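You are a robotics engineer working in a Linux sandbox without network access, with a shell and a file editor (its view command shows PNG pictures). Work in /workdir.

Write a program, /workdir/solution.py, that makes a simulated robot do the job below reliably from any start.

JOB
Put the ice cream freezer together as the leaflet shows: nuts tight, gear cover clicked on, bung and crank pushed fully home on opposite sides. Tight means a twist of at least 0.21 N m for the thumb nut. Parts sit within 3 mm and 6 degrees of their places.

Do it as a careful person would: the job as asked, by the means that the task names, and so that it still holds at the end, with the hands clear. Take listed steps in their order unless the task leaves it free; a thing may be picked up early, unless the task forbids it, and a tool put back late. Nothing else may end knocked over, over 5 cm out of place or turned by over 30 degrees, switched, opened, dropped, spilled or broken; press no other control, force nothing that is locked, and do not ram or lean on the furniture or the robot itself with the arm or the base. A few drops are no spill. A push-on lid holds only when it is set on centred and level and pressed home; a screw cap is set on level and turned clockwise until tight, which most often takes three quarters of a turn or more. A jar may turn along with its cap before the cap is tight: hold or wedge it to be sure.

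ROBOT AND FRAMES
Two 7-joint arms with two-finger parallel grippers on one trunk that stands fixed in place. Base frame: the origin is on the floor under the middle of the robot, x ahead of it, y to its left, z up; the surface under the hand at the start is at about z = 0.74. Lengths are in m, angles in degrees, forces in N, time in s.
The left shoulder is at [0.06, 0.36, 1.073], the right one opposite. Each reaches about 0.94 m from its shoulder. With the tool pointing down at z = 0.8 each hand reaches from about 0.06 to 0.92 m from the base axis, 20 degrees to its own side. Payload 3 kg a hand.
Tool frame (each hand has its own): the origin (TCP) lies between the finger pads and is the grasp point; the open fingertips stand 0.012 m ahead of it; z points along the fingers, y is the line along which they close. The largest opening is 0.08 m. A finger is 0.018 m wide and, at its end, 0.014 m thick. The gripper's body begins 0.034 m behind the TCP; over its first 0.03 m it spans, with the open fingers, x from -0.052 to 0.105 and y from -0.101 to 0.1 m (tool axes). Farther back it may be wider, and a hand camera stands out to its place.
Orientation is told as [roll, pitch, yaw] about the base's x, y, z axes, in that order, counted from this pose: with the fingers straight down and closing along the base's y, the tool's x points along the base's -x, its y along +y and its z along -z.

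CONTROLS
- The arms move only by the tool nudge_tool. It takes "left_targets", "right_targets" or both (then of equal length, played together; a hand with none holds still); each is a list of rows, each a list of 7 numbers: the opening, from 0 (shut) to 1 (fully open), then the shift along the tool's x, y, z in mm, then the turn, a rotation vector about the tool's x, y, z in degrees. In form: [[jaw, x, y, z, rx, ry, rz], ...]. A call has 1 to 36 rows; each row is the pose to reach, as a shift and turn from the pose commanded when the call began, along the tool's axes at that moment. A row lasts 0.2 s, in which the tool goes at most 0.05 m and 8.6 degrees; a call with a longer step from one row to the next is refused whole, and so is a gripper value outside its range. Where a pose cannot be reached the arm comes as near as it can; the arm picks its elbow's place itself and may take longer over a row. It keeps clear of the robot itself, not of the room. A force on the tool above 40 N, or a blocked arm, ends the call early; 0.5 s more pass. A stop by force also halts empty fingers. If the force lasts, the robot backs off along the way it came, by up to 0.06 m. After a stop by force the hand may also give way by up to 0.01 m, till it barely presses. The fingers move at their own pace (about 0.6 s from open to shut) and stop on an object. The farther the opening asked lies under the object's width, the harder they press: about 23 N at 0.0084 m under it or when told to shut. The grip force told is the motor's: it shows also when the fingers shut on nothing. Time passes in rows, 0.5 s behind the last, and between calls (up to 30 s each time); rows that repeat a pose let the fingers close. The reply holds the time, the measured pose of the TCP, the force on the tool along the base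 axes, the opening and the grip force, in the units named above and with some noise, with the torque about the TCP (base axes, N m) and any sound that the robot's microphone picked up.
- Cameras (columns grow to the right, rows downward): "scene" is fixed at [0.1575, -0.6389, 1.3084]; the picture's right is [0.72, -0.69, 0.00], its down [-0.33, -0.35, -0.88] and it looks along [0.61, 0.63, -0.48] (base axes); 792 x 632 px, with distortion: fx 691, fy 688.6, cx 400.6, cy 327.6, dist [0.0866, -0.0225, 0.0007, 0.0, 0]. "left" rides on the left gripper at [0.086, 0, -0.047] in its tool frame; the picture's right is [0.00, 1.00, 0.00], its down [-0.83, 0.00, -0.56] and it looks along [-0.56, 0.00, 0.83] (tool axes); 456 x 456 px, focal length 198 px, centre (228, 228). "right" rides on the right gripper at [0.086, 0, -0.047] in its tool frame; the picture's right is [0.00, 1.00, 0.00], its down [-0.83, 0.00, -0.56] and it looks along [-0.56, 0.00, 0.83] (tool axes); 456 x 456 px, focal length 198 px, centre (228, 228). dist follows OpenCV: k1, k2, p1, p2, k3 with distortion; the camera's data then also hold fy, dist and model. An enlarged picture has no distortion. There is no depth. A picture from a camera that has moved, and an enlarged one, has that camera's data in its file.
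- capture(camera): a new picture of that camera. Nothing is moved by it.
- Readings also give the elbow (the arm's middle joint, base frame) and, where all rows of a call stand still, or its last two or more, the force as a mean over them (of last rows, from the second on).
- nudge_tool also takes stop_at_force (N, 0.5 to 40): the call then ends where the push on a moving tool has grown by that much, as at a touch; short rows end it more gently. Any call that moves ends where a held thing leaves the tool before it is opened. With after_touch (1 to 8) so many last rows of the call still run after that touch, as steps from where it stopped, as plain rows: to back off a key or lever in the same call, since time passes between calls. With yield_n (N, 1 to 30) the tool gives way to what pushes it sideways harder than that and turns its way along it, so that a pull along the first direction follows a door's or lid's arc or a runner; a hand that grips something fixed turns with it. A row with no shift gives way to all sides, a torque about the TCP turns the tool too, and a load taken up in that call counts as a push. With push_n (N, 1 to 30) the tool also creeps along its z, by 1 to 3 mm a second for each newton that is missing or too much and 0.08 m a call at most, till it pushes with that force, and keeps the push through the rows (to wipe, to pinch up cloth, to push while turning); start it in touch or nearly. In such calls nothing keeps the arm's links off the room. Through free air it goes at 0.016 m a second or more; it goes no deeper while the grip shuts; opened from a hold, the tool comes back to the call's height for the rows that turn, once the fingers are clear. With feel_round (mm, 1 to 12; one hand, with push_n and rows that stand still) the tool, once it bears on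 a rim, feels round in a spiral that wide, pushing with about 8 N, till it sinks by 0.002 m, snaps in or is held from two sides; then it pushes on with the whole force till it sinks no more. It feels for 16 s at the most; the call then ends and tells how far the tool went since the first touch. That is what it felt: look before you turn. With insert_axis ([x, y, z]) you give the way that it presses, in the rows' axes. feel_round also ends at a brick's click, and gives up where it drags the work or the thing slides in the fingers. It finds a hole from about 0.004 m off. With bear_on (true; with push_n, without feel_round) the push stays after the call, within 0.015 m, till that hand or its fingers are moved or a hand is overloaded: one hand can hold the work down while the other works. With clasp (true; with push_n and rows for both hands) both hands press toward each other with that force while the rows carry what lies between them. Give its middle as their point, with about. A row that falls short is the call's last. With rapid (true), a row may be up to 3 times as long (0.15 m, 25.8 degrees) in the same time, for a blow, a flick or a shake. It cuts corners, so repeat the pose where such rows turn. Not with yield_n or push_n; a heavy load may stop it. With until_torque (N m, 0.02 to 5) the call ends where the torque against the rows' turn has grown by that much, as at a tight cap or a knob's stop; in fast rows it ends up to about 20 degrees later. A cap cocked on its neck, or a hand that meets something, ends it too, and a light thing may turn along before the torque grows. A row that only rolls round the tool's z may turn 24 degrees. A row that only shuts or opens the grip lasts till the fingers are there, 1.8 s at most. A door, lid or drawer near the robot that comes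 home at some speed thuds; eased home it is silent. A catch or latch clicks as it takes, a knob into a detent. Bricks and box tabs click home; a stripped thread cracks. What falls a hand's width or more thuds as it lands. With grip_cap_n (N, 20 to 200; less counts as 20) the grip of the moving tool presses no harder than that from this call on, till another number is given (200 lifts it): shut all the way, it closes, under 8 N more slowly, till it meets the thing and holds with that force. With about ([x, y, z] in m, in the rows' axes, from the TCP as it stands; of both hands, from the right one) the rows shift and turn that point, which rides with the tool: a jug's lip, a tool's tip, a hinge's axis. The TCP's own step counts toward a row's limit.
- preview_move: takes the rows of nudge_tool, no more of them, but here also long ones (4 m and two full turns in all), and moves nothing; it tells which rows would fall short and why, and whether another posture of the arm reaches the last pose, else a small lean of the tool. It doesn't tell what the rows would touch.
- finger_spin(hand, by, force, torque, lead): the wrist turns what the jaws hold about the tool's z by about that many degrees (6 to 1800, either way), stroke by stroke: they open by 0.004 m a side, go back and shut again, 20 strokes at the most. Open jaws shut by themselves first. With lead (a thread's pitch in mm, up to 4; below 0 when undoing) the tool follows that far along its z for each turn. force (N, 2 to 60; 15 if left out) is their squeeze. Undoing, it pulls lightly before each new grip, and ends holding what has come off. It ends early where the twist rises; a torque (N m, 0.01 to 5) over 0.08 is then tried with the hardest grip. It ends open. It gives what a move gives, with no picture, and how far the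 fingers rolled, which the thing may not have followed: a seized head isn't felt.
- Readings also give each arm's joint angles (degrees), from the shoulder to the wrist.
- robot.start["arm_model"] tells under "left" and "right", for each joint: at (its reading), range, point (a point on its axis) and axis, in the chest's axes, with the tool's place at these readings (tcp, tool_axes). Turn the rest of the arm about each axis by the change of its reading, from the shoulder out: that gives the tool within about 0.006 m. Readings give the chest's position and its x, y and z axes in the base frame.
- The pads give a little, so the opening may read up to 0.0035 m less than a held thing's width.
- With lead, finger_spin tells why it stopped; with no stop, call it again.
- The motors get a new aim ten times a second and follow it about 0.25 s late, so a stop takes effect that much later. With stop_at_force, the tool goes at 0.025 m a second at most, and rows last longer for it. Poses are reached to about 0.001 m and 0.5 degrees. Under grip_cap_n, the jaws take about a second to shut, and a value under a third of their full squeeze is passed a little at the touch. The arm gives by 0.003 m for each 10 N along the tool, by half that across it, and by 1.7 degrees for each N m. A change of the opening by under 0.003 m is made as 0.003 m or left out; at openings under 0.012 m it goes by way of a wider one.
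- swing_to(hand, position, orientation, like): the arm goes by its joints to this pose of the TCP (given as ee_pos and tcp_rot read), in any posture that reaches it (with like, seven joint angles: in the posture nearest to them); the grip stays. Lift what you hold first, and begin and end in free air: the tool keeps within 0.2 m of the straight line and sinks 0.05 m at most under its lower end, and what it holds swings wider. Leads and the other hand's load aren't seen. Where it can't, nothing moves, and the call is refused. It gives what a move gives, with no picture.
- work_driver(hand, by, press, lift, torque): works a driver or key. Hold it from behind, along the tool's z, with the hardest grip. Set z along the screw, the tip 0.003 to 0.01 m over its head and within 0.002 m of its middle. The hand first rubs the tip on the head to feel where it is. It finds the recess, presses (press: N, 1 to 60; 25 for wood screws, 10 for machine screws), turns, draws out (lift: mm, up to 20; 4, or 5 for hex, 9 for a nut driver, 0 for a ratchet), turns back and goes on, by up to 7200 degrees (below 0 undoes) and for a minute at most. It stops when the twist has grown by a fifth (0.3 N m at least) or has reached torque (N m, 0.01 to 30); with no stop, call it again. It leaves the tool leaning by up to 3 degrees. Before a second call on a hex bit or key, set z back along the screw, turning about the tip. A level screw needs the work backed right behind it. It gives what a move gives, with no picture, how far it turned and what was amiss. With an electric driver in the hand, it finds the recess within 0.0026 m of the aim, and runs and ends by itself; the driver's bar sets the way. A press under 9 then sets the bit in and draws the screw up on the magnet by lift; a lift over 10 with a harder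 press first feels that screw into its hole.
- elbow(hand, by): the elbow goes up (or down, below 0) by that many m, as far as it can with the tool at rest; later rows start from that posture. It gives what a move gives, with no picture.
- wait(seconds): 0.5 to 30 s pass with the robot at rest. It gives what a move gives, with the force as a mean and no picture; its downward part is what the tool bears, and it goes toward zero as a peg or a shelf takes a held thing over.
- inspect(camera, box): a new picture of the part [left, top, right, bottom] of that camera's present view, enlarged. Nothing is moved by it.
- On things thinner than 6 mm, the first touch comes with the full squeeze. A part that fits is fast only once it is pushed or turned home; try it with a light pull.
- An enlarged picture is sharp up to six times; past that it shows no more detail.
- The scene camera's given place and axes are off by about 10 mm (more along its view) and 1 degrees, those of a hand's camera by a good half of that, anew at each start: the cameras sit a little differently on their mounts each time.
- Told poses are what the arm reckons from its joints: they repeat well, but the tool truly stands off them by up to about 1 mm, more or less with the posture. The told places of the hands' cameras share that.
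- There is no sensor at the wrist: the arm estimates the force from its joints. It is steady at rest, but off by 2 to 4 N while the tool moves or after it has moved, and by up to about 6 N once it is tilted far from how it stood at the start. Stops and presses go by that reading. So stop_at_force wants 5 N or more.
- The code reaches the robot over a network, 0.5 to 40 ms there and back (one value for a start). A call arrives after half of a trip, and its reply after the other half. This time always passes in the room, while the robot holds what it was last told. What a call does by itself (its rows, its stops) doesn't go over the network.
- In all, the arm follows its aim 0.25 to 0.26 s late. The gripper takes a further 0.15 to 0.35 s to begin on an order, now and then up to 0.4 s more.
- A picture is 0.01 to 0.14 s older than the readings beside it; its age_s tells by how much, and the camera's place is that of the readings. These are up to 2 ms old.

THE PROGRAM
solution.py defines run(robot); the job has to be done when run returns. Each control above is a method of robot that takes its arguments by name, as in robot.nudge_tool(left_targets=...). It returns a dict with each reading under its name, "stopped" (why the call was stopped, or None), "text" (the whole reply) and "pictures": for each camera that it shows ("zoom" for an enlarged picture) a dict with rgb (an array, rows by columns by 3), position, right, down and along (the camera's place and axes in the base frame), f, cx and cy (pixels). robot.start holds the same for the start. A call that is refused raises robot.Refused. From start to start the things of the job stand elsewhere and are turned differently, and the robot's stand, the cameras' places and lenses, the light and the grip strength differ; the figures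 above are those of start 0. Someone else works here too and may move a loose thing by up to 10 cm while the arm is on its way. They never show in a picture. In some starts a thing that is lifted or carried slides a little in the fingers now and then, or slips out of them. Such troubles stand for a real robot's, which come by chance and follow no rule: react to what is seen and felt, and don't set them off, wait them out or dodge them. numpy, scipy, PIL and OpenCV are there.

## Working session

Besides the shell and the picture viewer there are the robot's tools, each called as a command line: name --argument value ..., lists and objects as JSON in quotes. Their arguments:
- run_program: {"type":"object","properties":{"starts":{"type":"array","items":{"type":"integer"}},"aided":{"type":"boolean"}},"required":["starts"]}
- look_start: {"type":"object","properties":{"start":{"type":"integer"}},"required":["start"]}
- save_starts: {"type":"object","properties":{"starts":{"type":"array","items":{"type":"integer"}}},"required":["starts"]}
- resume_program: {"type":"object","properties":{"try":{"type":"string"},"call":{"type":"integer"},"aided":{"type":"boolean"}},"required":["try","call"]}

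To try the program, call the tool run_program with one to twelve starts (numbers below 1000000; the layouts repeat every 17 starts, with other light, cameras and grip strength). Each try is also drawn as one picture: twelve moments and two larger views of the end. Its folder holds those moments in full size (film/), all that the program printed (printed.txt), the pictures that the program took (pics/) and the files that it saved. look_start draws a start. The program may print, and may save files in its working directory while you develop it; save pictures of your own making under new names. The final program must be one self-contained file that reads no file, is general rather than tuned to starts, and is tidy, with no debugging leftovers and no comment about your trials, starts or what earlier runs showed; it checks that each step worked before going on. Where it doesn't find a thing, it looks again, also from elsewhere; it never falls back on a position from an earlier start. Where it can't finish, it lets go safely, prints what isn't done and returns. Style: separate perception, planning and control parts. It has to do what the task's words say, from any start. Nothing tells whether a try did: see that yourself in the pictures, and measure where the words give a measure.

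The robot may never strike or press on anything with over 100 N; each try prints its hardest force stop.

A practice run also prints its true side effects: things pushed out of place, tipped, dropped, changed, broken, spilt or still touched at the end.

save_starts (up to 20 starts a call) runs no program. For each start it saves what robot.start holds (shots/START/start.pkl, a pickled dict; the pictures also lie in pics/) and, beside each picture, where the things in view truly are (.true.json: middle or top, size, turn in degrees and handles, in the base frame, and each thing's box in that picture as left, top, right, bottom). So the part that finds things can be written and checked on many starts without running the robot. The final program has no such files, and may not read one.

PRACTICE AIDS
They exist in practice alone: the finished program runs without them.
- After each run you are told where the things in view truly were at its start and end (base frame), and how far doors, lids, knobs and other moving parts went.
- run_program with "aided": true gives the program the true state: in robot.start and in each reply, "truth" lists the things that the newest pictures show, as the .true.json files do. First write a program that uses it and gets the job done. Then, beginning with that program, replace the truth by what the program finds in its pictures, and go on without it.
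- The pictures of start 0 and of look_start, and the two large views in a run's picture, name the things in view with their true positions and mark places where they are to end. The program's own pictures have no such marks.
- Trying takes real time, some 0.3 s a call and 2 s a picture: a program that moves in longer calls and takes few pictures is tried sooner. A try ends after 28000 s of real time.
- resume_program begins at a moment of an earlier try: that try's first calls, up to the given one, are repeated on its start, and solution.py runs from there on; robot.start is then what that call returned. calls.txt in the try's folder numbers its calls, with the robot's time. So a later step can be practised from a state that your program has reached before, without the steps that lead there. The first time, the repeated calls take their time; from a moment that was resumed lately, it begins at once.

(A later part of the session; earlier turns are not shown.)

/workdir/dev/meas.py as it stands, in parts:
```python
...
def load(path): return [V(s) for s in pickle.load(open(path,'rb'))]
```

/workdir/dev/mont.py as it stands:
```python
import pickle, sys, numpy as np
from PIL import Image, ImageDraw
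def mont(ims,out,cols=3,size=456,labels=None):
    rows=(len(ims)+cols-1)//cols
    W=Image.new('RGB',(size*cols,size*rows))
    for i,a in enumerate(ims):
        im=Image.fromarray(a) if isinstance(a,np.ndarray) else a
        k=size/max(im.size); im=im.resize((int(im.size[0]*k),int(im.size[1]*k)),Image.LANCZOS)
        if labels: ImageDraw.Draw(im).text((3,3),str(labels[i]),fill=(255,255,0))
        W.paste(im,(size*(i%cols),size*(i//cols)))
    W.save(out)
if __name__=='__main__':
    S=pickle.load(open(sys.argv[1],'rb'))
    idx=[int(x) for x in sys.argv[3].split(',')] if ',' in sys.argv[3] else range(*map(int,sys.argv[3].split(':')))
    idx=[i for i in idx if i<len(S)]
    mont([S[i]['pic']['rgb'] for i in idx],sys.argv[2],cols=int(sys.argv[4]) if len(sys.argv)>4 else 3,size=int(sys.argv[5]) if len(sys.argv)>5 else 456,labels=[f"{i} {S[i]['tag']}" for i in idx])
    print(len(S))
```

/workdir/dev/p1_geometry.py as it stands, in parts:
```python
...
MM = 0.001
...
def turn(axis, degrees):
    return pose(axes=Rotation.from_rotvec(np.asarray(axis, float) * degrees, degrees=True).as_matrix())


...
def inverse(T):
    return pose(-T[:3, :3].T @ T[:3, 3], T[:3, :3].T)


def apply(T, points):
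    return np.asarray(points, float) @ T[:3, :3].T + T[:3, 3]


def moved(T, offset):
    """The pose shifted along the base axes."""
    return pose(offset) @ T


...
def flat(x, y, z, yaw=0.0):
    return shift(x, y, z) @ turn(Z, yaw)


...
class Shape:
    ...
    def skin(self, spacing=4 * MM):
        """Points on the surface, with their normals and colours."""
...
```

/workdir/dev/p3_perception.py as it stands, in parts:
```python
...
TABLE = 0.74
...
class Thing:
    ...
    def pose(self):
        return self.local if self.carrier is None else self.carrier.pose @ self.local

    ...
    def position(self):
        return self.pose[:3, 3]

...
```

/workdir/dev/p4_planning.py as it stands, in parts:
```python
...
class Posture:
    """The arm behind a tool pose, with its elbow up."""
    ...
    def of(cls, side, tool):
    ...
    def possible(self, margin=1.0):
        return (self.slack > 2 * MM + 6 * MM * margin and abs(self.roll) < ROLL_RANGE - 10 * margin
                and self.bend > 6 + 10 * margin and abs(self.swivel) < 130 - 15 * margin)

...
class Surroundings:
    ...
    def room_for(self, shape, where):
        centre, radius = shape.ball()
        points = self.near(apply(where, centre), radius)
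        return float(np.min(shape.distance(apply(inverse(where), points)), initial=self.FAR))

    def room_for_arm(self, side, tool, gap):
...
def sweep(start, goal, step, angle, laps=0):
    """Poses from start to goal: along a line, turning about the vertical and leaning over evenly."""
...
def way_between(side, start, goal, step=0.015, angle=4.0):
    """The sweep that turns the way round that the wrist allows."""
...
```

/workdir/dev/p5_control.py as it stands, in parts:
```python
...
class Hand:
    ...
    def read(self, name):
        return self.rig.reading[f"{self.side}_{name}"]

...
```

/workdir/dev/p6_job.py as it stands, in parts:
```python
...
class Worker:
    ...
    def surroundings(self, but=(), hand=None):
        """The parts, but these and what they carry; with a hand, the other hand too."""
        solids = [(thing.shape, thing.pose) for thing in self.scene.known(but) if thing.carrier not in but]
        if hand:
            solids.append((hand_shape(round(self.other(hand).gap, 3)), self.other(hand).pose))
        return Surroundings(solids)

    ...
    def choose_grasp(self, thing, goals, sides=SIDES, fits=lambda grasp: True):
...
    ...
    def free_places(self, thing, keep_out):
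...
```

```bash
cd /workdir; cat dev/p4_*.py dev/p5_*.py
```

```text
# ----------------------------------------------------------------------------
# Planning: what an arm can reach, how far it stays from things, and its ways
# ----------------------------------------------------------------------------

SHOULDERS = {"left": np.array([0.06, 0.36, 1.073]), "right": np.array([0.06, -0.36, 1.073])}
UPPER_ARM, FOREARM, WRIST_OFFSET, HAND_LENGTH = 0.3266, 0.3928, 0.088, 0.207
ROLL_MIDDLE, ROLL_RANGE = -45.0, 164.0
DOWN = pose(axes=np.diag([-1.0, 1.0, -1.0]))
FULL_GAP = 0.08


def tool_pose(position, yaw=0.0, pitch=0.0, roll=0.0):
    return pose(position) @ turn(Z, yaw) @ turn(Y, pitch) @ turn(X, roll) @ DOWN


def aimed_at(point, distance, yaw, pitch=0.0):
    """The tool pose from which the hand's camera looks at the point."""
    axes = tool_pose((0, 0, 0), yaw, pitch)
    return moved(axes, point - apply(axes @ CAMERA, distance * Z))


@dataclass
class Posture:
    """The arm behind a tool pose, with its elbow up."""

    elbow: np.ndarray
    wrist: np.ndarray
    flange: np.ndarray
    slack: float
    swivel: float
    bend: float
    roll: float

    @classmethod
    def of(cls, side, tool):
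        shoulder, axis = SHOULDERS[side], tool[:3, 2]
        flange = tool[:3, 3] - HAND_LENGTH * axis
        forearm = unit(unit(flange - shoulder) - 0.3 * Z)
        for _ in range(4):
            across = unit(forearm - (forearm @ axis) * axis)
            wrist = flange - WRIST_OFFSET * across
            span, way = np.linalg.norm(wrist - shoulder), unit(wrist - shoulder)
            ahead = min((UPPER_ARM ** 2 - FOREARM ** 2 + span ** 2) / (2 * span), UPPER_ARM)
            up = unit(Z - way[2] * way)
            elbow = shoulder + ahead * way + np.sqrt(max(UPPER_ARM ** 2 - ahead ** 2, 0)) * up
            link = unit(wrist - elbow)
            forearm = unit(link - 0.215 * unit(up - (up @ link) * link))
        sideways = np.cross(way, up)
        swivel = np.degrees(np.arctan2(axis @ sideways, axis @ np.cross(forearm, sideways)))
        bend = np.degrees(np.arccos(np.clip(forearm @ axis, -1, 1)))
        roll = np.degrees(np.arctan2(across @ tool[:3, 1], -across @ tool[:3, 0])) * (-1 if side == "left" else 1)
        return cls(elbow, wrist, flange, UPPER_ARM + FOREARM - span, swivel, bend, wrap(roll - ROLL_MIDDLE))

    def possible(self, margin=1.0):
        return (self.slack > 2 * MM + 6 * MM * margin and abs(self.roll) < ROLL_RANGE - 10 * margin
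                and self.bend > 6 + 10 * margin and abs(self.swivel) < 130 - 15 * margin)

    @property
    def strain(self):
        return ramp(-self.slack, -0.04, 0) ** 2 + ramp(abs(self.roll), 110, ROLL_RANGE) ** 2 + ramp(-self.bend, -35, -10) ** 2


def distance_to_link(points, a, b):
    share = np.clip((points - a) @ (b - a) / ((b - a) @ (b - a)), 0, 1)
    return np.linalg.norm(points - a - share[:, None] * (b - a), axis=1)


class Surroundings:
    """Everything that one hand has to keep clear of, as points."""

    FAR = 0.04

    def __init__(self, solids):
        self.clouds = []
        for shape, where in solids:
            centre, radius = shape.ball()
            self.clouds.append((apply(where, shape.skin(6 * MM)[0]), apply(where, centre), radius))

    def near(self, centre, radius):
        clouds = [points for points, middle, size in self.clouds if np.linalg.norm(middle - centre) < size + radius + self.FAR]
        points = np.vstack(clouds + [np.empty((0, 3))])
        return points[np.linalg.norm(points - centre, axis=1) < radius + self.FAR]

    def room_for(self, shape, where):
        centre, radius = shape.ball()
        points = self.near(apply(where, centre), radius)
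        return float(np.min(shape.distance(apply(inverse(where), points)), initial=self.FAR))

    def room_for_arm(self, side, tool, gap):
        hand, arm = hand_shape(round(gap, 3)), Posture.of(side, tool)
        body = apply(tool, np.vstack(hand.hulls()[6:]))
        room = min(self.room_for(hand, tool), body[:, 2].min() - TABLE)
        for a, b in ((arm.flange, arm.wrist), (arm.wrist, arm.elbow)):
            points = self.near((a + b) / 2, np.linalg.norm(b - a) / 2 + 0.06)
            room = min(room, np.min(distance_to_link(points, a, b), initial=1) - 0.06, min(a[2], b[2]) - 0.06 - TABLE)
        return room


def sweep(start, goal, step, angle, laps=0):
    """Poses from start to goal: along a line, turning about the vertical and leaning over evenly."""
    change = pose(axes=goal[:3, :3] @ start[:3, :3].T)
    _, _, z, w = Rotation.from_matrix(change[:3, :3]).as_quat()
    spin = wrap(2 * np.degrees(np.arctan2(z, w))) + 360 * laps
    tip = rotation_of(turn(Z, -spin) @ change)
    way = goal[:3, 3] - start[:3, 3]
    count = max(1, int(np.ceil(max(np.linalg.norm(way) / step, np.hypot(spin, np.linalg.norm(tip)) / angle))))
    return [pose(start[:3, 3] + share * way) @ turn(Z, share * spin) @ turn(tip, share) @ pose(axes=start[:3, :3])
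            for share in np.arange(1, count + 1) / count]


def way_between(side, start, goal, step=0.015, angle=4.0):
    """The sweep that turns the way round that the wrist allows."""
    def winding(laps):
        rolls = [Posture.of(side, tool).roll for tool in [start] + sweep(start, goal, 0.1, 30, laps)]
        return abs(np.unwrap(rolls, period=360)).max() + abs(laps)

    return sweep(start, goal, step, angle, min((0, 1, -1), key=winding))


def plan_route(side, start, goal, gap, load, surroundings):
    """A clear way for the hand and its load, lifted as far as needed; None if there is none."""
    def room(tool):
        free = surroundings.room_for_arm(side, tool, gap)
        return min(free, surroundings.room_for(load.shape, tool @ load.local)) if load else free

    def at_height(tool, height):
        return moved(tool, max(height - tool[2, 3], 0) * Z)

    def in_reach(tool):
        inward = unit((SHOULDERS[side] - tool[:3, 3]) * (1, 1, 0))
        return moved(tool, inward * max(15 * MM - Posture.of(side, tool).slack, 0) * 1.2)

    ends = [(tool[:3, 3], room(tool)) for tool in (start, goal)]

    def clear(tool):
        wanted = min([15 * MM] + [free - 2 * MM + 0.1 * np.linalg.norm(tool[:3, 3] - end) for end, free in ends])
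        return Posture.of(side, tool).possible(0) and room(tool) > wanted

    lowest = min(start[2, 3], goal[2, 3])
    routes = [[start, goal]] + [[start, in_reach(at_height(start, height)), in_reach(at_height(goal, height)), goal]
                                for height in np.arange(lowest + 0.04, 1.27, 0.04)]
    for corners in routes:
        legs = [way_between(side, a, b) for a, b in zip(corners, corners[1:]) if not np.allclose(a, b)]
        if all(clear(tool) for leg in legs for tool in leg):
            return legs
    return None


@dataclass
class Grasp:
    """A tool pose in a part's frame, the part's width there and the opening to come with."""

    tool: np.ndarray
    width: float
    opening: float
    cost: float = 0.0


def grasps_for(thing):
    def made(point, yaws, pitches, width, opening, cost=0.0, round_about=False):
        for yaw, pitch in itertools.product(yaws, pitches):
            for side in (0, 180) if round_about else (0,):
                tool = turn(Z, yaw * round_about) @ tool_pose(np.array(point) * MM, side if round_about else yaw, pitch)
                yield Grasp(inverse(thing.rest) @ tool, width * MM, opening * MM, cost + abs(pitch - pitches[0]) / 20)

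    anyway, square_on = range(0, 360, 15), range(0, 360, 90)
    kind = thing.name.split()[-1]
    if kind == "tub":
        return list(made((0, 84, 150), np.arange(16) * 22.5, (0,), 12, 44, round_about=True))
    if kind == "can":
        return list(made((0, 45.2, 134), anyway, (0, -12, -24, -34), 1.6, 20, round_about=True))
    if kind == "dasher":
        return list(made((0, 0, 187), square_on, (0, -10, -20, -30), 6.9, 30))
    if kind == "lid":
        return list(made((0, 0, 30), anyway, (0, -15, 15, -25), 30, 56))
    if kind == "frame":
        return [grasp for x in (52, 64, 78) for grasp in made((x, 0, 25), (180, 0), (0, -15, 15), 18, 36, (x - 52) / 20)]
    if kind == "nut":
        return list(made((0, 0, 13.5), anyway, (0,), 27.5, 48)) + list(made((0, 0, 16), anyway, (20, -20, 32), 27.5, 48, 2))
    if kind == "gear":
        return list(made((0, 0, 22), square_on, (0, -15, 15), 19.2, 36))
    if kind == "cover":
        return list(made((0, 0, 42), anyway, (0, -12, -24, -32), 24, 46))
    if kind == "bung":
        return list(made((-13, 0, 16.5), (180,), (40, 34), 20, 40)) + list(made((-9, 0, 15), (0, 180), (0, 20, -20), 20, 40, 2))
    return list(made((9, 0, 17), (0,), (30, 20, 10, 0), 24, 42)) + list(made((8, 0, 15), (180,), (0, -20), 24, 42, 2))


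def tool_cost(side, tools, gap, surroundings):
    """How awkward these tool poses are; infinite if one is out of reach or lacks room."""
    arms = [Posture.of(side, tool) for tool in tools]
    if not all(arm.possible() for arm in arms):
        return np.inf
    room = min(surroundings.room_for_arm(side, tool, gap) for tool in tools)
    if room < 3 * MM:
        return np.inf
    farthest = max(apply(tool, np.vstack(hand_shape(FULL_GAP).hulls()))[:, 0].max() for tool in tools)
    return 2 * max(arm.strain for arm in arms) + 2 * ramp(-room, -0.02, 0) ** 2 + 50 * max(farthest - 0.93, 0)


# ----------------------------------------------------------------------------
# Control: moves the hands and takes pictures
# ----------------------------------------------------------------------------

class Trouble(Exception):
    """Something went otherwise than planned."""


class Rig:
    """The robot with its newest readings."""

    def __init__(self, robot):
        self.robot, self.reading = robot, robot.start
        self.hands = {side: Hand(self, side) for side in SIDES}

    def act(self, control, **arguments):
        try:
            self.reading = getattr(self.robot, control)(**arguments)
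        except self.robot.Refused as refusal:
            raise Trouble(f"{control} was refused: {refusal}") from None
        return self.reading

    def stance(self, side):
        return Stance(side, {key: hand.pose for key, hand in self.hands.items()},
                      {key: hand.gap for key, hand in self.hands.items()})

    def picture(self, side, box=None):
        if box is None:
            return self.robot.capture(camera=side)["pictures"][side]
        return self.robot.inspect(camera=side, box=[int(round(edge)) for edge in box])["pictures"]["zoom"]


class Hand:
    """One arm with its gripper."""

    def __init__(self, rig, side):
        self.rig, self.side = rig, side
        self.opening = FULL_GAP

    def read(self, name):
        return self.rig.reading[f"{self.side}_{name}"]

    @property
    def pose(self):
        return tool_pose(self.read("ee_pos"), *self.read("tcp_rot")[::-1])

    @property
    def gap(self):
        return self.read("finger_gap")

    @property
    def force(self):
        return np.array(self.read("contact_force"))

    def send(self, steps, **options):
        """Plays poses given in the tool's present frame; tells why the call stopped, if it did."""
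        rows = [[self.opening / FULL_GAP, *map(float, step[:3, 3] / MM), *map(float, rotation_of(step))] for step in steps]
        return self.rig.act("nudge_tool", **{f"{self.side}_targets": rows}, **options)["stopped"]

    def follow(self, poses, **options):
        while poses:
            steps = [inverse(self.pose) @ tool for tool in poses[:36]]
            steps = list(itertools.takewhile(lambda step: np.linalg.norm(rotation_of(step)) < 165, steps))
            stopped = self.send(steps, **options)
            if stopped:
                return stopped
            distance, angle = apart(self.pose, poses[len(steps) - 1])
            if distance > 0.015 or angle > 5:
                raise Trouble(f"the {self.side} arm fell short")
            poses = poses[len(steps):]
        return None

    def move(self, goal, step=0.02, angle=6.0, **options):
        return self.follow(sweep(self.pose, goal, step, angle), **options)

    def shift_by(self, offset, step=0.02, **options):
        return self.move(moved(self.pose, offset), step, **options)

    def set_jaws(self, opening):
        if opening != self.opening:
            self.opening = opening
            self.send([np.eye(4)] * 2)
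```

```bash
cd /workdir; cat dev/p6_*.py; echo ------; cat dev/build.py; echo -----; cat dev/harness.py 2>/dev/null; echo ----; cat dev/x.py; cat dev/load.py
```

```text
# ----------------------------------------------------------------------------
# Skills: looking, travelling, picking up and setting down
# ----------------------------------------------------------------------------

PARKED = {"left": tool_pose((0.42, 0.50, 1.12), -25, 5), "right": tool_pose((0.42, -0.50, 1.12), 25, 5)}
LOOKOUTS = {
    "left": [tool_pose((0.60, 0.42, 1.12)), tool_pose((0.66, 0.30, 1.12), -70), tool_pose((0.66, 0.12, 1.12), 45, 10)],
    "right": [tool_pose((0.62, -0.32, 1.12)), tool_pose((0.66, -0.17, 1.12), 70), tool_pose((0.62, -0.02, 1.12), -45, 10)],
}
HOVER = 0.07
IN_HAND = spread(xy=(1.5, 0.5), z=1.0, tilt=(1.0, 3.0), yaw=2.0)


class Worker:
    """The robot's skills with the parts on the table."""

    def __init__(self, robot):
        self.rig, self.scene = Rig(robot), Scene()
        self.hands = self.rig.hands

    def other(self, hand):
        return self.hands["right" if hand.side == "left" else "left"]

    def load_of(self, hand):
        return next((thing for thing in self.scene.known() if thing.carrier is hand), None)

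    def surroundings(self, but=(), hand=None):
        """The parts, but these and what they carry; with a hand, the other hand too."""
        solids = [(thing.shape, thing.pose) for thing in self.scene.known(but) if thing.carrier not in but]
        if hand:
            solids.append((hand_shape(round(self.other(hand).gap, 3)), self.other(hand).pose))
        return Surroundings(solids)

    # Looking

    def look(self, hand, *subjects):
        """One picture for each subject: the whole view for None, else enlarged round these points."""
        stance, views = self.rig.stance(hand.side), []
        camera = hand.pose @ CAMERA @ twist(self.scene.mounts[hand.side])
        for points in subjects:
            box = None if points is None else box_round(apply(inverse(camera), points))
            if points is None or box is not None:
                views.append(self.scene.view(self.rig.picture(hand.side, box), stance))
        return views

    def travel(self, hand, goal):
        load = self.load_of(hand)
        around = self.surroundings([load] if load else [], hand)
        legs = plan_route(hand.side, hand.pose, goal, max(hand.gap, hand.opening), load, around)
        if legs is None:
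            raise Trouble(f"no clear way for the {hand.side} hand")
        if hand.follow([tool for leg in legs for tool in leg[:-1:2] + leg[-1:]]):
            raise Trouble(f"the {hand.side} hand was stopped on its way")

    def park(self, hand):
        if apart(hand.pose, PARKED[hand.side])[0] > 0.02:
            self.travel(hand, PARKED[hand.side])

    def survey(self):
        """Finds all parts and calibrates both cameras on them."""
        scene, wide, close = self.scene, [], []
        self.park(self.hands["right"])
        for side, hand in self.hands.items():
            for lookout in LOOKOUTS[side]:
                self.travel(hand, lookout)
                views = self.look(hand, None, np.array([(0.62, -0.1, 0.8), (0.62, 0.26, 0.8), (0.9, -0.1, 0.9), (0.9, 0.26, 0.9)]))
                wide.append(views[0])
                close += views[1:]
            self.park(hand)
        if not scene.find_tub(wide):
            raise Trouble("the tub was not found")
        for thing in scene.things.values():
            if not thing.known:
                self.find(thing, wide)
        scene.calibrate(scene.known(but=[scene["dasher"]]), wide + close)

    def find(self, thing, views):
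        if thing.name != "dasher":
            return self.scene.find(thing, views)
        block = self.scene["block"]
        thing.put(None)
        if not (block.known and self.scene.confirm(block, views)):
            self.scene.find(block, views)
        return self.scene.find_dasher(views)

    def search(self, thing, first):
        """Looks for a part that is not where it was, from one lookout after the other."""
        views = []
        near = thing.position if thing.known else first.pose[:3, 3]
        thing.put(None)
        for hand in (first, self.other(first)):
            if self.load_of(hand):
                continue
            self.park(self.other(hand))
            for lookout in sorted(LOOKOUTS[hand.side], key=lambda tool: np.linalg.norm(tool[:2, 3] - near[:2])):
                self.travel(hand, lookout)
                views += self.look(hand, None)
                if len(views) > 1 and self.find(thing, views):
                    return
        raise Trouble(f"the {thing.name} was not found")

    # Picking up and setting down

    def choose_grasp(self, thing, goals, sides=SIDES, fits=lambda grasp: True):
        """The best hand, grasp and goal for bringing the part to one of the goals; None if there is none."""
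        around, best, best_cost = self.surroundings([thing]), None, np.inf
        known = {}

        def cost(side, tool, gap):
            key = side, *np.round(tool[:3].ravel(), 3)
            if key not in known:
                known[key] = tool_cost(side, [tool, moved(tool, 0.04 * Z)], gap, around)
            return known[key]

        for side, grasp in itertools.product(sides, filter(fits, grasps_for(thing))):
            start = thing.pose @ grasp.tool
            base = grasp.cost + 3 * abs(start[1, 3] - SHOULDERS[side][1])
            if base < best_cost and (base := base + cost(side, start, grasp.opening)) < best_cost:
                for goal in goals:
                    total = base + apart(start, goal @ grasp.tool)[1] / 300
                    if total < best_cost and (total := total + cost(side, goal @ grasp.tool, grasp.width + 0.012)) < best_cost:
                        best, best_cost = (self.hands[side], grasp, goal), total
        return best

    def grip(self, hand, thing, grasp):
        """Closes the hand on the part; tells whether the part was there."""
        self.park(self.other(hand))
        hand.opening = grasp.opening
        self.travel(hand, moved(thing.pose @ grasp.tool, HOVER * Z))
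        if not self.scene.confirm(thing, self.look(hand, thing.outline)):
            return False
        goal = thing.pose @ grasp.tool
        hand.move(moved(goal, 0.035 * Z))
        stopped = hand.move(moved(goal, 0.008 * Z), stop_at_force=10) or hand.move(goal, stop_at_force=10)
        if not stopped:
            hand.set_jaws(0.0)
            if -4.5 * MM < hand.gap - grasp.width < 2.5 * MM:
                seen = inverse(hand.pose) @ thing.pose
                thing.put(hand.pose @ shift(y=-apply(seen, grasp.tool[:3, 3])[1]) @ seen, hand)
                return True
        self.let_go(hand, grasp.opening)
        return False

    def let_go(self, hand, opening, way=Z, distance=0.06):
        load = self.load_of(hand)
        if load:
            load.put(load.pose)
        hand.set_jaws(opening)
        hand.shift_by(way * 0.015, step=0.008)
        hand.shift_by(way * (distance - 0.015))

    def check_load(self, hand):
        """Measures how the part sits in the hand."""
        thing = self.load_of(hand)
        views = self.look(hand, thing.outline)
        self.scene.fit({thing: IN_HAND}, views, (3, 2, 1, 0.6))
        if not self.scene.shows(thing, views):
            raise Trouble(f"the {thing.name} is not in the hand")

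    def pick_up(self, thing, choose):
        """Lifts the part with the grasp that choose() gives; returns that choice."""
        for _ in range(4):
            hand, grasp, _ = choice = choose()
            if self.grip(hand, thing, grasp):
                hand.shift_by(0.01 * Z, step=0.005)
                hand.shift_by(0.025 * Z, step=0.012)
                self.check_load(hand)
                return choice
            self.search(thing, hand)
        raise Trouble(f"the {thing.name} could not be picked up")

    def set_down(self, hand, where, opening):
        thing = self.load_of(hand)
        self.travel(hand, moved(where @ inverse(thing.local), 0.025 * Z))
        hand.move(moved(where @ inverse(thing.local), -0.5 * MM * Z), stop_at_force=8)
        self.let_go(hand, opening)
        thing.put(where)
        if not self.scene.confirm(thing, self.look(hand, thing.outline)):
            self.search(thing, hand)

    def free_places(self, thing, keep_out):
        """Places on the table within easy reach and away from all else, the nearest first."""
        grid = np.mgrid[0.55:0.8:0.015, -0.46:0.64:0.015].reshape(2, -1).T
        own = (thing.outline - thing.position)[:, :2]
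        size = np.linalg.norm(own, axis=1).max()
        others = np.vstack([apply(other.pose, other.shape.skin(6 * MM)[0]) for other in self.scene.known([thing])])
        room = np.minimum(cKDTree(others[:, :2]).query(grid)[0], cKDTree(keep_out).query(grid)[0]) - size
        usable = (room > 0.02) & (grid[:, 0] + own[:, 0].min() > TABLE_AREA[0] + 0.015)
        merit = np.linalg.norm(grid - thing.position[:2], axis=1) - 4 * np.minimum(room, 0.05)
        return [grid[i] for i in np.argsort(merit) if usable[i]]

    def set_aside(self, thing, keep_out):
        """Brings a part to a free place away from the points of keep_out."""
        def choose():
            for place in self.free_places(thing, keep_out)[:60:6]:
                goals = [pose(np.r_[place, thing.position[2]]) @ turn(Z, yaw) @ pose(axes=thing.pose[:3, :3])
                         for yaw in ([0] if thing.period else range(0, 360, 30))]
                if choice := self.choose_grasp(thing, goals):
                    return choice
            raise Trouble(f"the {thing.name} cannot be set aside")

        hand, grasp, goal = self.pick_up(thing, choose)
        self.set_down(hand, goal, grasp.opening)

    def slide_tub(self, goal):
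        """Slides and turns the tub by its rim."""
        tub = self.scene["tub"]
        around = self.surroundings([tub])

        def cost(side, grasp):
            tools = [where @ grasp.tool for where in [tub.pose] + sweep(tub.pose, goal, 0.04, 20)]
            rolls = [Posture.of(side, tool).roll for tool in tools]
            own = tool_cost(side, [tub.pose @ grasp.tool], grasp.opening, Surroundings([(lugs_shape(), tub.pose)]))
            return own + tool_cost(side, tools, grasp.opening, around) + (np.inf if np.ptp(rolls) > 200 else 0)

        for _ in range(4):
            distance, angle = apart(tub.pose, goal)
            if distance < 8 * MM and angle < 5:
                return
            costs = {(side, i): cost(side, grasp) for side in SIDES for i, grasp in enumerate(grasps_for(tub))}
            side, i = min(costs, key=costs.get)
            if not np.isfinite(costs[side, i]):
                break
            hand, grasp = self.hands[side], grasps_for(tub)[i]
            if not self.grip(hand, tub, grasp):
                self.search(tub, hand)
                continue
            hold = inverse(tub.local)
            hand.follow([moved(where @ hold, 2 * MM * Z) for where in sweep(tub.pose, goal, 0.008, 3)] + [goal @ hold])
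            self.let_go(hand, grasp.opening, distance=0.1)
            tub.put(tub.lying(*tub.position[:2], tub.yaw))
            if not self.scene.confirm(tub, self.look(hand, tub.outline)):
                self.search(tub, hand)
        raise Trouble("the tub could not be brought within reach")
------
import sys,glob,base64,pickle,os
os.chdir(os.path.dirname(os.path.abspath(__file__)))
src=''.join(open(f).read() for f in sorted(glob.glob('p[0-9]_*.py')))
if len(sys.argv)>1:
    st=''
    if len(sys.argv)>2:
        b=open(f'../runs/{sys.argv[2]}/ck_{sys.argv[3]}.pkl','rb').read(); st=base64.b64encode(b).decode(); print('resume',sys.argv[2],'call',pickle.loads(b)['n'])
    src+=open('harness.py').read()+f'\nSTATE={st!r}\n'+open(sys.argv[1]).read()
compile(src,'s','exec'); open('../solution.py','w').write(src)
-----


# ---- development harness (not part of the final program) ----
import pickle, time, base64, traceback
class Tap:
    def __init__(s, robot, n0): s.r=robot; s.n=n0; s.start=robot.start; s.Refused=robot.Refused; s.truth={}; s.log=open('log.txt','w')
    def __getattr__(s, name):
        def f(**k):
            t=time.time()
            try: r=getattr(s.r,name)(**k)
            finally: s.n+=1
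            for x in r.get('truth') or []: s.truth[x['name']+(str(np.round(x['centre'],2)) if 'nut' in x['name'] else '')]=x
            if name not in('inspect','capture','preview_move'):
                h=k.get('hand') or ('left' if 'left_targets' in k else 'right'); rows=k.get(h+'_targets',[])
                rest=' | '.join(l for l in r['text'].split('\n') if not l.startswith(('left_','right_','chest','clock','left ','right ')))
                print(s.n,name,h,len(rows),np.round(rows[-1],1).tolist() if rows else '',{a:b for a,b in k.items() if 'targets' not in a},'->',r[h+'_ee_pos'],r[h+'_tcp_rot'],'F',r[h+'_contact_force'],'M',r[h+'_wrist_torque'],'gap',r[h+'_finger_gap'],r['stopped'] or '',rest,'%.1fs'%(time.time()-t),file=s.log,flush=True)
            return r
        return f
JOB=None; SHOTS=[]
def say(*a): print(f'[{JOB.rig.robot.n}]',*a); print('##',*a,file=JOB.rig.robot.log,flush=True)
def state_of(job):
    sc=job.scene
    return dict(things={n:(t.local,getattr(t.carrier,'side',None) or getattr(t.carrier,'name',None)) for n,t in sc.things.items()},mounts=sc.mounts,w=sc.mount_weight,tc=sc.table_colours,op={s:h.opening for s,h in job.hands.items()},n=job.rig.robot.n,reading={k:v for k,v in job.rig.reading.items() if k not in('pictures',)})
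def checkpoint(name):
    pickle.dump(state_of(JOB),open(f'ck_{name}.pkl','wb')); say('checkpoint',name)
def restore(job,st):
    sc=job.scene
    for n,(l,c) in st['things'].items(): sc[n].local=l; sc[n].carrier=job.hands.get(c) or sc.things.get(c)
    sc.mounts=st['mounts']; sc.mount_weight=st['w']; sc.table_colours=st['tc']
    for s,h in job.hands.items(): h.opening=st['op'][s]
    if 'left_ee_pos' not in job.rig.reading: job.rig.reading=st['reading']
def fmt(T): return '%s rot %s'%(np.round(T[:3,3]/MM,1),np.round(Rotation.from_matrix(T[:3,:3]).as_euler('xyz',degrees=True),1))
def overlay(sc,view,things,k=1):
    im=cv2.resize(view.rgb,None,fx=k,fy=k,interpolation=cv2.INTER_CUBIC).copy()
    for t in things:
        if not t.known: continue
        w=sc.pose_in(view,t); P=sc.edge_points(view,t,w)[0]
        for u in sc.project(view,apply(w,P)): cv2.circle(im,tuple(int(x) for x in ((u+.5)*k-.5)*16),14*k,(255,0,255),-1,cv2.LINE_AA,4)
    return im
NV=[0]
def dump(views,things,tag):
    for v in views:
        NV[0]+=1; im=overlay(JOB.scene,v,things); cv2.putText(im,f'{NV[0]} {tag}',(3,14),0,.5,(255,255,0),1)
        cv2.imwrite(f'v{NV[0]:03d}.jpg',im[...,::-1],[1,92])
def keep(views,tag):
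    for v in views: SHOTS.append(dict(tag=tag,hand=v.side,pic=v.picture,stance=(id(v.stance),v.stance.tools,v.stance.gaps),state=state_of(JOB),read={}))
_vi=View.__init__
def _init(s,p,st): _vi(s,p,st); s.picture=p
View.__init__=_init
_ag=Scene.agreement
QUIET=[True]
def _agree(s,thing,views):
    r=_ag(s,thing,views)
    if len(views)<5 and JOB:
        print('#  agree',thing.name,np.round(r,2),'held' if thing.holder else '',fmt(thing.local if thing.holder else thing.pose),'v%d'%(NV[0]+1),file=JOB.rig.robot.log,flush=True); dump(views,[thing],thing.name)
    return r
Scene.agreement=_agree
def truth(*names):
    for k,t in JOB.rig.robot.truth.items():
        if any(n in k for n in names): say('TRUTH',k,t['centre'],t['yaw'],t['tilt'],t['foot_top_z'])
def run(robot):
    global JOB
    np.set_printoptions(suppress=True,linewidth=200)
    st=pickle.loads(base64.b64decode(STATE)) if STATE else None
    JOB=(globals().get('Assembly') or Worker)(Tap(robot,st['n'] if st else 0)); t=time.time()
    if st: restore(JOB,st)
    try: experiment(JOB)
    except Exception: print(traceback.format_exc()[-1500:])
    if SHOTS: pickle.dump(SHOTS,open('shots.pkl','wb'))
    say('real s',round(time.time()-t))
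----
def experiment(j):
    sc=j.scene; j.survey(); checkpoint('survey'); say('dasher',fmt(sc['dasher'].pose))
    tub=sc['tub']; goal=flat(.675,.06,TABLE,-65)
    ko=np.vstack([apply(w,tub.shape.skin(.012)[0])[:,:2] for w in sweep(tub.pose,goal,.03,20)]+[goal[:2,3]+.13*np.c_[np.cos(np.arange(0,6.3,.1)),np.sin(np.arange(0,6.3,.1))]])
    for n in ('first nut','second nut'):
        if np.linalg.norm(sc[n].position[:2]-goal[:2,3])<.165: j.set_aside(sc[n],ko); say(n,fmt(sc[n].pose))
    j.slide_tub(goal); say('tub',fmt(tub.pose)); truth('tub','nut'); checkpoint('tub')
import glob,os
D=os.path.dirname(os.path.abspath(__file__))
for _f in sorted(glob.glob(D+'/p[0-9]_*.py')): exec(compile(open(_f).read(),_f,'exec'))
```

```bash
cd /workdir; ls runs; ls runs/011_start0; cat runs/011_start0/printed.txt; cut -c1-330 runs/011_start0/log.txt; ls shots/0; cat shots/0/pics/000_scene.true.json | head -c 5000
```

```text
001_start0
003_start0
004_start0
005_start0
006_start0
007_start0
007_start1
007_start11
007_start12
007_start13
007_start14
007_start15
007_start2
007_start20
007_start4
007_start6
007_start9
008_start0
009_start0
010_start0
011_start0
calls.txt
ck_survey.pkl
film
film.png
log.txt
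pics
printed.txt
solution.py
v001.jpg
v002.jpg
v003.jpg
v004.jpg
v005.jpg
[21] checkpoint survey
[21] dasher [861.1 424.3 744. ] rot [-0.  -0.  95.5]
Traceback (most recent call last):
  File "solution.py", line 1579, in run
    try: experiment(JOB)
         ~~~~~~~~~~^^^^^
  File "solution.py", line 1590, in experiment
    if np.linalg.norm(sc[n].position[:2]-goal[:2,3])<.165: j.set_aside(sc[n],ko); say(n,fmt(sc[n].pose))
                                                           ~~~~~~~~~~~^^^^^^^^^^
  File "solution.py", line 1481, in set_aside
    self.set_down(hand, goal, grasp.opening)
    ~~~~~~~~~~~~~^^^^^^^^^^^^^^^^^^^^^^^^^^^
  File "solution.py", line 1452, in set_down
    self.travel(hand, moved(where @ inverse(thing.local), 0.025 * Z))
    ~~~~~~~~~~~^^^^^^^^^^^^^^^^^^^^^^^^^^^^^^^^^^^^^^^^^^^^^^^^^^^^^^
  File "solution.py", line 1329, in travel
    raise Trouble(f"no clear way for the {hand.side} hand")
<run_path>.Trouble: no clear way for the left hand

[30] real s 54
1 nudge_tool right 14 [1.0, 242.1, -307.1, 18.8, 1.1, 5.0, -25.1] {} -> [0.4198, -0.5001, 1.1201] [0.1, 5.0, 24.9] F [-1.0, -0.5, 2.0] M [0.13, -0.14, 0.06] gap 0.0799   2.2s
2 nudge_tool left 7 [1.0, -83.5, 136.8, -40.9, 0.0, 0.0, 0.0] {} -> [0.6004, 0.42, 1.1206] [0.0, 0.0, 0.0] F [-1.6, -1.0, -1.1] M [-0.07, -0.11, 0.04] gap 0.0799   1.4s
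5 nudge_tool left 10 [1.0, -59.6, -120.0, 0.6, 0.0, 0.0, 70.0] {} -> [0.6595, 0.2992, 1.1196] [-0.3, 0.2, -70.0] F [-1.9, 1.0, 0.1] M [-0.18, -0.29, 0.01] gap 0.0799   1.8s
8 nudge_tool left 15 [1.0, -168.6, -60.8, -0.7, 10.0, 6.0, -114.6] {} -> [0.6603, 0.1205, 1.1204] [-0.1, 9.6, 45.1] F [-0.9, 0.6, 0.2] M [-0.04, -0.28, 0.06] gap 0.0799   2.5s
11 nudge_tool left 16 [1.0, -97.9, 438.1, -16.9, -9.0, -4.0, 69.6] {} -> [0.421, 0.5003, 1.118] [-0.3, 4.7, -25.4] F [-0.2, -0.9, 0.8] M [-0.04, -0.17, -0.04] gap 0.0799   2.6s
12 nudge_tool right 10 [1.0, -255.9, 79.6, -23.3, -1.1, -5.1, 24.8] {} -> [0.6196, -0.319, 1.1209] [0.1, -0.1, 0.4] F [-1.7, -0.6, 0.9] M [0.0, -0.14, -0.04] gap 0.0799   1.8s
15 nudge_tool right 10 [1.0, -41.4, 148.7, 1.2, 0.0, 0.1, -69.6] {} -> [0.6602, -0.1705, 1.1198] [0.1, 0.2, 69.7] F [-1.0, -0.9, 1.8] M [0.08, -0.22, -0.06] gap 0.0799   1.8s
18 nudge_tool right 15 [1.0, -127.2, 89.9, -0.5, -10.1, 6.2, 114.3] {} -> [0.62, -0.0201, 1.1203] [0.1, 9.7, -45.1] F [-1.9, -1.2, 1.7] M [0.12, -0.31, -0.06] gap 0.0799   2.4s
21 nudge_tool right 18 [1.0, -196.0, -480.4, -34.0, 9.1, -4.0, -69.5] {} -> [0.421, -0.5003, 1.1181] [0.2, 4.9, 25.4] F [-1.4, -0.4, 0.9] M [0.07, -0.24, 0.02] gap 0.0799   4.3s
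#  agree dasher [0.7  0.77]  [861.2 424.3 744. ] rot [-0.   0.  95.4] v1
## checkpoint survey
## dasher [861.1 424.3 744. ] rot [-0.  -0.  95.5]
22 nudge_tool left 18 [0.6, -342.6, -267.1, 268.0, -0.5, -4.8, 4.8] {} -> [0.5956, 0.1231, 0.8239] [-0.1, 0.2, -30.0] F [-1.4, -0.4, -0.6] M [0.08, -0.12, 0.11] gap 0.0481   8.5s
#  agree first nut [0.96 0.94]  [594.9 122.1 740. ] rot [ 0.  0. -0.] v4
24 nudge_tool left 2 [0.6, -0.0, -1.1, 35.4, -0.1, -0.2, 0.0] {} -> [0.5948, 0.1218, 0.7874] [0.3, -0.3, -30.0] F [-1.1, -0.6, 0.3] M [0.08, -0.27, 0.01] gap 0.0481   1.2s
25 nudge_tool left 2 [0.6, 0.2, 0.2, 25.9, 0.3, 0.3, 0.0] {'stop_at_force': 10} -> [0.5945, 0.1218, 0.7616] [-0.2, -0.1, -30.1] F [-0.6, -0.5, 2.2] M [-0.02, -0.09, 0.04] gap 0.0481   1.0s
26 nudge_tool left 1 [0.6, -0.2, 0.5, 8.1, -0.2, 0.1, -0.1] {'stop_at_force': 10} -> [0.595, 0.1225, 0.7534] [-0.1, 0.4, -30.1] F [-1.9, 0.1, 0.9] M [-0.03, -0.36, 0.16] gap 0.0481   0.6s
27 nudge_tool left 2 [0.0, 0.0, 0.0, 0.0, 0.0, 0.0, 0.0] {} -> [0.595, 0.1226, 0.7534] [-0.1, 0.4, -30.1] F [-1.7, 0.1, 0.9] M [-0.02, -0.37, 0.17] gap 0.0275   1.8s
28 nudge_tool left 3 [0.0, 0.1, -0.0, -10.0, 0.0, 0.0, 0.0] {} -> [0.5953, 0.1223, 0.7637] [-0.1, 0.4, -30.1] F [-0.9, -0.4, -2.8] M [0.05, -0.25, -0.01] gap 0.0275   1.6s
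29 nudge_tool left 3 [0.0, 0.2, -0.0, -25.0, 0.0, 0.0, 0.0] {} -> [0.5948, 0.1224, 0.7881] [-0.1, 0.5, -30.1] F [-0.4, 0.5, -1.2] M [-0.11, 0.0, 0.0] gap 0.0275   1.3s
#  agree first nut [0.96 0.95] held [-0.1  0.9 13.1] rot [-179.7    0.4  149.9] v5
## real s 54
pics
start.pkl
{"time_s": 0.0, "things": [{"name": "wooden freezer tub", "centre": [0.77, 0.102, 0.839], "size": [0.226, 0.232, 0.199], "yaw": -94.0, "tilt": 0, "foot_top_z": [0.74, 0.939], "box": [270, 214, 406, 374]}, {"name": "cream can", "centre": [0.816, 0.296, 0.81], "size": [0.092, 0.092, 0.14], "yaw": -102.0, "tilt": 0, "foot_top_z": [0.74, 0.88], "box": [264, 217, 319, 311]}, {"name": "dasher", "centre": [0.861, 0.423, 0.841], "size": [0.081, 0.081, 0.194], "yaw": -85.0, "tilt": 0, "foot_top_z": [0.744, 0.938], "box": [253, 173, 288, 268]}, {"name": "can lid", "centre": [0.674, 0.299, 0.754], "size": [0.103, 0.103, 0.028], "yaw": -87.0, "tilt": 0, "foot_top_z": [0.74, 0.768], "box": [197, 306, 259, 341]}, {"name": "gear frame", "centre": [0.75, -0.122, 0.755], "size": [0.144, 0.236, 0.031], "yaw": -95.0, "tilt": 0, "foot_top_z": [0.74, 0.771], "box": [354, 363, 492, 440]}, {"name": "drive gear", "centre": [0.661, 0.439, 0.751], "size": [0.058, 0.058, 0.022], "yaw": -73.0, "tilt": 0, "foot_top_z": [0.74, 0.762], "box": [163, 287, 195, 308]}, {"name": "freezer crank", "centre": [0.599, -0.276, 0.752], "size": [0.134, 0.024, 0.096], "yaw": -83.0, "tilt": 90, "foot_top_z": [0.74, 0.764], "box": [386, 491, 529, 550]}, {"name": "wooden bung", "centre": [0.583, 0.291, 0.75], "size": [0.037, 0.02, 0.02], "yaw": -81.0, "tilt": 0, "foot_top_z": [0.74, 0.76], "box": [168, 332, 191, 348]}, {"name": "gear cover", "centre": [0.788, -0.272, 0.761], "size": [0.075, 0.075, 0.042], "yaw": 33.0, "tilt": 0, "foot_top_z": [0.74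, 0.782], "box": [521, 418, 581, 466]}, {"name": "thumb nut", "centre": [0.577, 0.187, 0.747], "size": [0.028, 0.028, 0.015], "yaw": 31.0, "tilt": 0, "foot_top_z": [0.74, 0.755], "box": [203, 360, 223, 377]}, {"name": "thumb nut", "centre": [0.595, 0.122, 0.747], "size": [0.028, 0.028, 0.015], "yaw": -29.0, "tilt": 0, "foot_top_z": [0.74, 0.755], "box": [237, 373, 258, 390]}]}
```

View /workdir/start0/pics/000_scene.png

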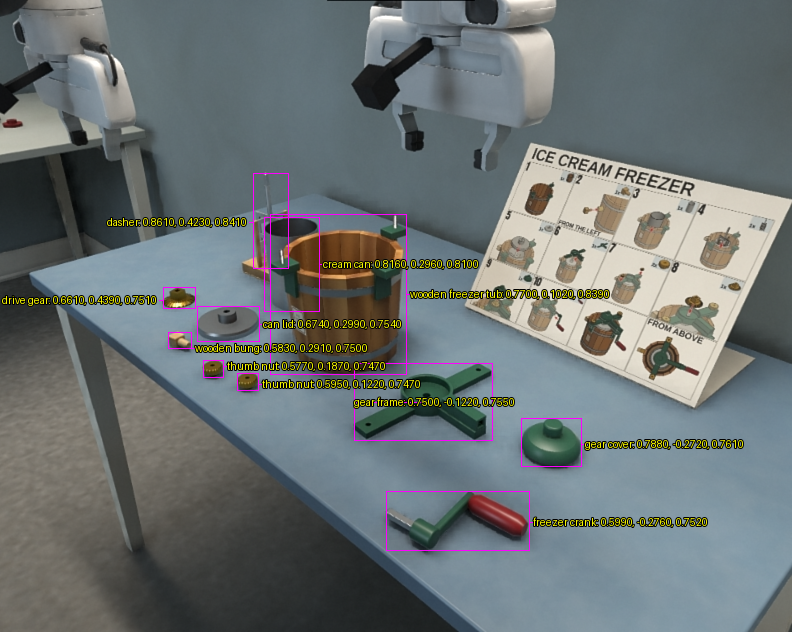

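```bash
cd /workdir/dev; export OMP_NUM_THREADS=1; cat > off.py <<'E'
exec(open('load.py').read())
import pickle,time
np.set_printoptions(suppress=True,linewidth=200)
def fmt(T): return '%s rot %s'%(np.round(T[:3,3]/MM,1),np.round(Rotation.from_matrix(T[:3,:3]).as_euler('xyz',degrees=True),1))
class R:
    Refused=Exception
def job_from(path):
    st=pickle.load(open(path,'rb')); r=R(); r.start=dict(st['reading'])
    job=(globals().get('Assembly') or Worker)(r); sc=job.scene
    for n,(l,c) in st['things'].items(): sc[n].local=l; sc[n].carrier=job.hands.get(c) or sc.things.get(c)
    sc.mounts=st['mounts']; sc.mount_weight=st['w']; sc.table_colours=st['tc']
    for s,h in job.hands.items(): h.opening=st['op'][s]
    return job
E
cat > t4.py <<'E'
exec(open('off.py').read())
j=job_from('../runs/011_start0/ck_survey.pkl'); sc=j.scene
tub=sc['tub']; goal=flat(.675,.06,TABLE,-65)
ko=np.vstack([apply(w,tub.shape.skin(.012)[0])[:,:2] for w in sweep(tub.pose,goal,.03,20)]+[goal[:2,3]+.13*np.c_[np.cos(np.arange(0,6.3,.1)),np.sin(np.arange(0,6.3,.1))]])
thing=sc['first nut']
t=time.time()
for place in j.free_places(thing, ko)[:60:6]:
    goals = [pose(np.r_[place, thing.position[2]]) @ turn(Z, yaw) @ pose(axes=thing.pose[:3, :3]) for yaw in range(0, 360, 30)]
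    ch=j.choose_grasp(thing,goals)
    if ch: break
print(time.time()-t)
hand,grasp,g=ch; print(hand.side,fmt(g),fmt(g@grasp.tool))
start=moved(thing.pose@grasp.tool,.035*Z); end=moved(g@grasp.tool,.025*Z)
around=j.surroundings([thing],hand)
for T in way_between('left',start,end):
    print(fmt(T),Posture.of('left',T).possible(0),around.room_for_arm('left',T,.0275),around.room_for(thing.shape,T@inverse(grasp.tool)))
E
python3 t4.py
```

```text
0.3336038589477539
left [610. 230. 740.] rot [ -0.  -0. -60.] [610.  230.  753.5] rot [180.   0.  90.]
[596.4 129.1 787.8] rot [180.   0. 146.] True 0.01290011893422973 0.03916642700913383
[597.4 136.4 787.2] rot [180.   0. 142.] True 0.01299790733685096 0.03327040165131767
[598.3 143.6 786.5] rot [180.   0. 138.] True 0.013968475673881202 0.027906925420312638
[599.3 150.8 785.8] rot [180.   0. 134.] True 0.01577135231871911 0.023337188458579773
[600.3 158.  785.2] rot [180.   0. 130.] True 0.01833767536860806 0.019874908312089424
[601.2 165.2 784.5] rot [180.   0. 126.] True 0.020945221014129795 0.01722563295704499
[602.2 172.4 783.8] rot [180.   0. 122.] True 0.01758571122935272 0.01590838025342231
[603.2 179.6 783.2] rot [180.   0. 118.] True 0.016166664294824284 0.014819537992037085
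[604.2 186.8 782.5] rot [180.   0. 114.] True 0.015499997628253947 0.014242727170381381
[605.1 194.  781.8] rot [180.   0. 110.] True 0.014833330961686719 0.013879905483506889
[606.1 201.2 781.2] rot [180.   0. 106.] True 0.01416666429515202 0.014111613727965633
[607.1 208.4 780.5] rot [180.   0. 102.] True 0.013501282818091136 0.015538556292525388
[608.1 215.6 779.8] rot [180.   0.  98.] True 0.013947871520348754 0.018845466029854912
[609.  222.8 779.2] rot [180.   0.  94.] True 0.01760654661967779 0.02359543897542289
[610.  230.  778.5] rot [180.   0.  90.] True 0.020518578889474514 0.02899725693757852
```

```bash
cd /workdir/dev; cat t2.py | head -50; cat vm.py; python3 - <<'E'
import json
for n in range(17):
    T={}
    for c in ('scene','left','right'):
        for t in json.load(open(f'../shots/{n}/pics/000_{c}.true.json'))['things']: T[t['name']+(str(t['centre'][1]) if 'nut' in t['name'] else '')]=t
    print(n,' | '.join('%s %d,%d,%d'%(k.split()[-1][:5],t['centre'][0]*1000,t['centre'][1]*1000,t['yaw']) for k,t in T.items() if any(w in k for w in ('tub','bung','frame','crank','dasher','drive'))))
E
```

```text
from t1 import *
for st in map(int,sys.argv[1:]):
    S=pickle.load(open(f'../runs/007_start{st}/shots.pkl','rb')); sc=Scene(); V=views_of(S,sc)
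    tr=[true_pose(t) for t in S[0]['all']]
    def err(th):
        if not th.known: return 'NONE'
        c=[T for n,T in tr if n==th.name.split()[-1]] or [np.eye(4)]; T=min(c,key=lambda T:np.linalg.norm(T[:3,3]-th.position))
        return '%.1f/%.0f'%(np.linalg.norm((th.position-T[:3,3])[:2]/MM),wrap(heading(th.pose)-heading(T),th.period) if th.period else 0)
    def M(): return ' '.join(str(np.round(np.r_[m[:3]/MM,np.degrees(m[3:])],2)) for m in sc.mounts.values())
    W=[v for v in V if v.tag=='wide']; t=time.time()
    ok=sc.find_tub(W); print('start',st,'tub',err(sc['tub']))
    print('    turns',np.round([sc.match(sc['tub'],W,sc['tub'].pose@turn(Z,22.5*k),np.zeros((1,3)))[0] for k in (0,1,4,8,12,15)],2))
    for th in list(sc.things.values())[1:]:
        if th.name!='dasher': sc.find(th,W)
    sc.calibrate(sc.known(),V); pass
    print('   ',' '.join('%s %s(%.2f %.2f)'%(th.name[-5:],err(th),*(sc.agreement(th,W) if th.known else (0,0))) for th in sc.things.values() if th.name!='dasher'))
import sys,glob
from mont import mont
from PIL import Image
d='../runs/'+sys.argv[1]; fs=sorted(glob.glob(d+'/v*.jpg'))
if len(sys.argv)>2:
    idx=[int(x) for x in sys.argv[2].split(',')] if ',' in sys.argv[2] else range(*map(int,sys.argv[2].split(':')))
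    fs=[d+'/v%03d.jpg'%i for i in idx if d+'/v%03d.jpg'%i in fs]
c=int(sys.argv[3]) if len(sys.argv)>3 else 4
mont([Image.open(f) for f in fs],'/tmp/a.png',min(c,len(fs)),int(sys.argv[4]) if len(sys.argv)>4 else 400); print(len(fs))
0 tub 770,102,-94 | dashe 861,423,-85 | frame 750,-122,-95 | gear 661,439,-73 | crank 599,-276,-83 | bung 583,291,-81
1 tub 806,104,-84 | dashe 790,429,-96 | frame 747,-123,-82 | gear 587,436,-82 | crank 684,-297,-68 | bung 592,221,-92
2 tub 811,87,-97 | dashe 796,458,-129 | frame 759,-146,-91 | gear 659,486,-108 | crank 722,-274,-95 | bung 637,233,-115
3 tub 774,88,-111 | dashe 789,439,-63 | frame 775,-149,-90 | gear 621,471,-99 | crank 654,-267,-114 | bung 596,151,-85
4 tub 771,109,-82 | dashe 837,444,-95 | frame 807,-126,-92 | gear 701,479,-73 | crank 719,-280,-100 | bung 598,237,-123
5 tub 802,79,-81 | dashe 884,461,-87 | frame 775,-149,-90 | gear 700,482,-89 | crank 663,-269,-65 | bung 689,260,-119
6 tub 765,87,-103 | dashe 910,447,-118 | frame 775,-149,-90 | gear 620,436,-95 | crank 608,-152,-93 | bung 598,290,-99
7 tub 772,95,-85 | dashe 909,438,-80 | frame 825,-127,-93 | gear 671,443,-125 | crank 631,-285,-94 | bung 594,246,-81
8 tub 751,118,-88 | dashe 755,465,-71 | frame 763,-119,-95 | gear 615,467,-78 | crank 672,-289,-108 | bung 586,189,-67
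9 tub 805,82,-97 | dashe 778,322,-83 | frame 775,-149,-90 | gear 570,434,-92 | crank 709,-240,-63 | bung 561,250,-100 | block 778,322,-83
10 tub 794,96,-75 | dashe 784,479,-116 | frame 749,-135,-89 | gear 567,420,-93 | crank 713,-326,-122 | bung 614,133,-72
11 tub 752,82,-84 | dashe 791,455,-116 | frame 767,-137,-87 | gear 631,467,-81 | crank 694,-236,-113 | bung 559,254,-93 | block 791,455,-116
12 tub 788,62,-85 | dashe 877,457,-81 | frame 775,-149,-90 | gear 766,490,-78 | crank 672,-167,-103 | bung 643,228,-100
13 tub 787,97,-79 | dashe 822,452,-75 | frame 667,-161,-98 | gear 634,474,-91 | crank 628,-272,-73 | bung 557,244,-108
14 tub 792,74,-102 | dashe 839,441,-96 | frame 775,-149,-90 | gear 621,459,-113 | crank 628,-245,-64 | bung 568,257,-78
15 tub 786,77,-85 | dashe 863,454,-60 | frame 791,-142,-90 | gear 651,435,-94 | crank 712,-317,-61 | bung 561,140,-67
16 tub 801,73,-95 | dashe 776,457,-74 | frame 735,-138,-91 | gear 626,473,-64 | crank 660,-313,-80 | bung 564,263,-68
```

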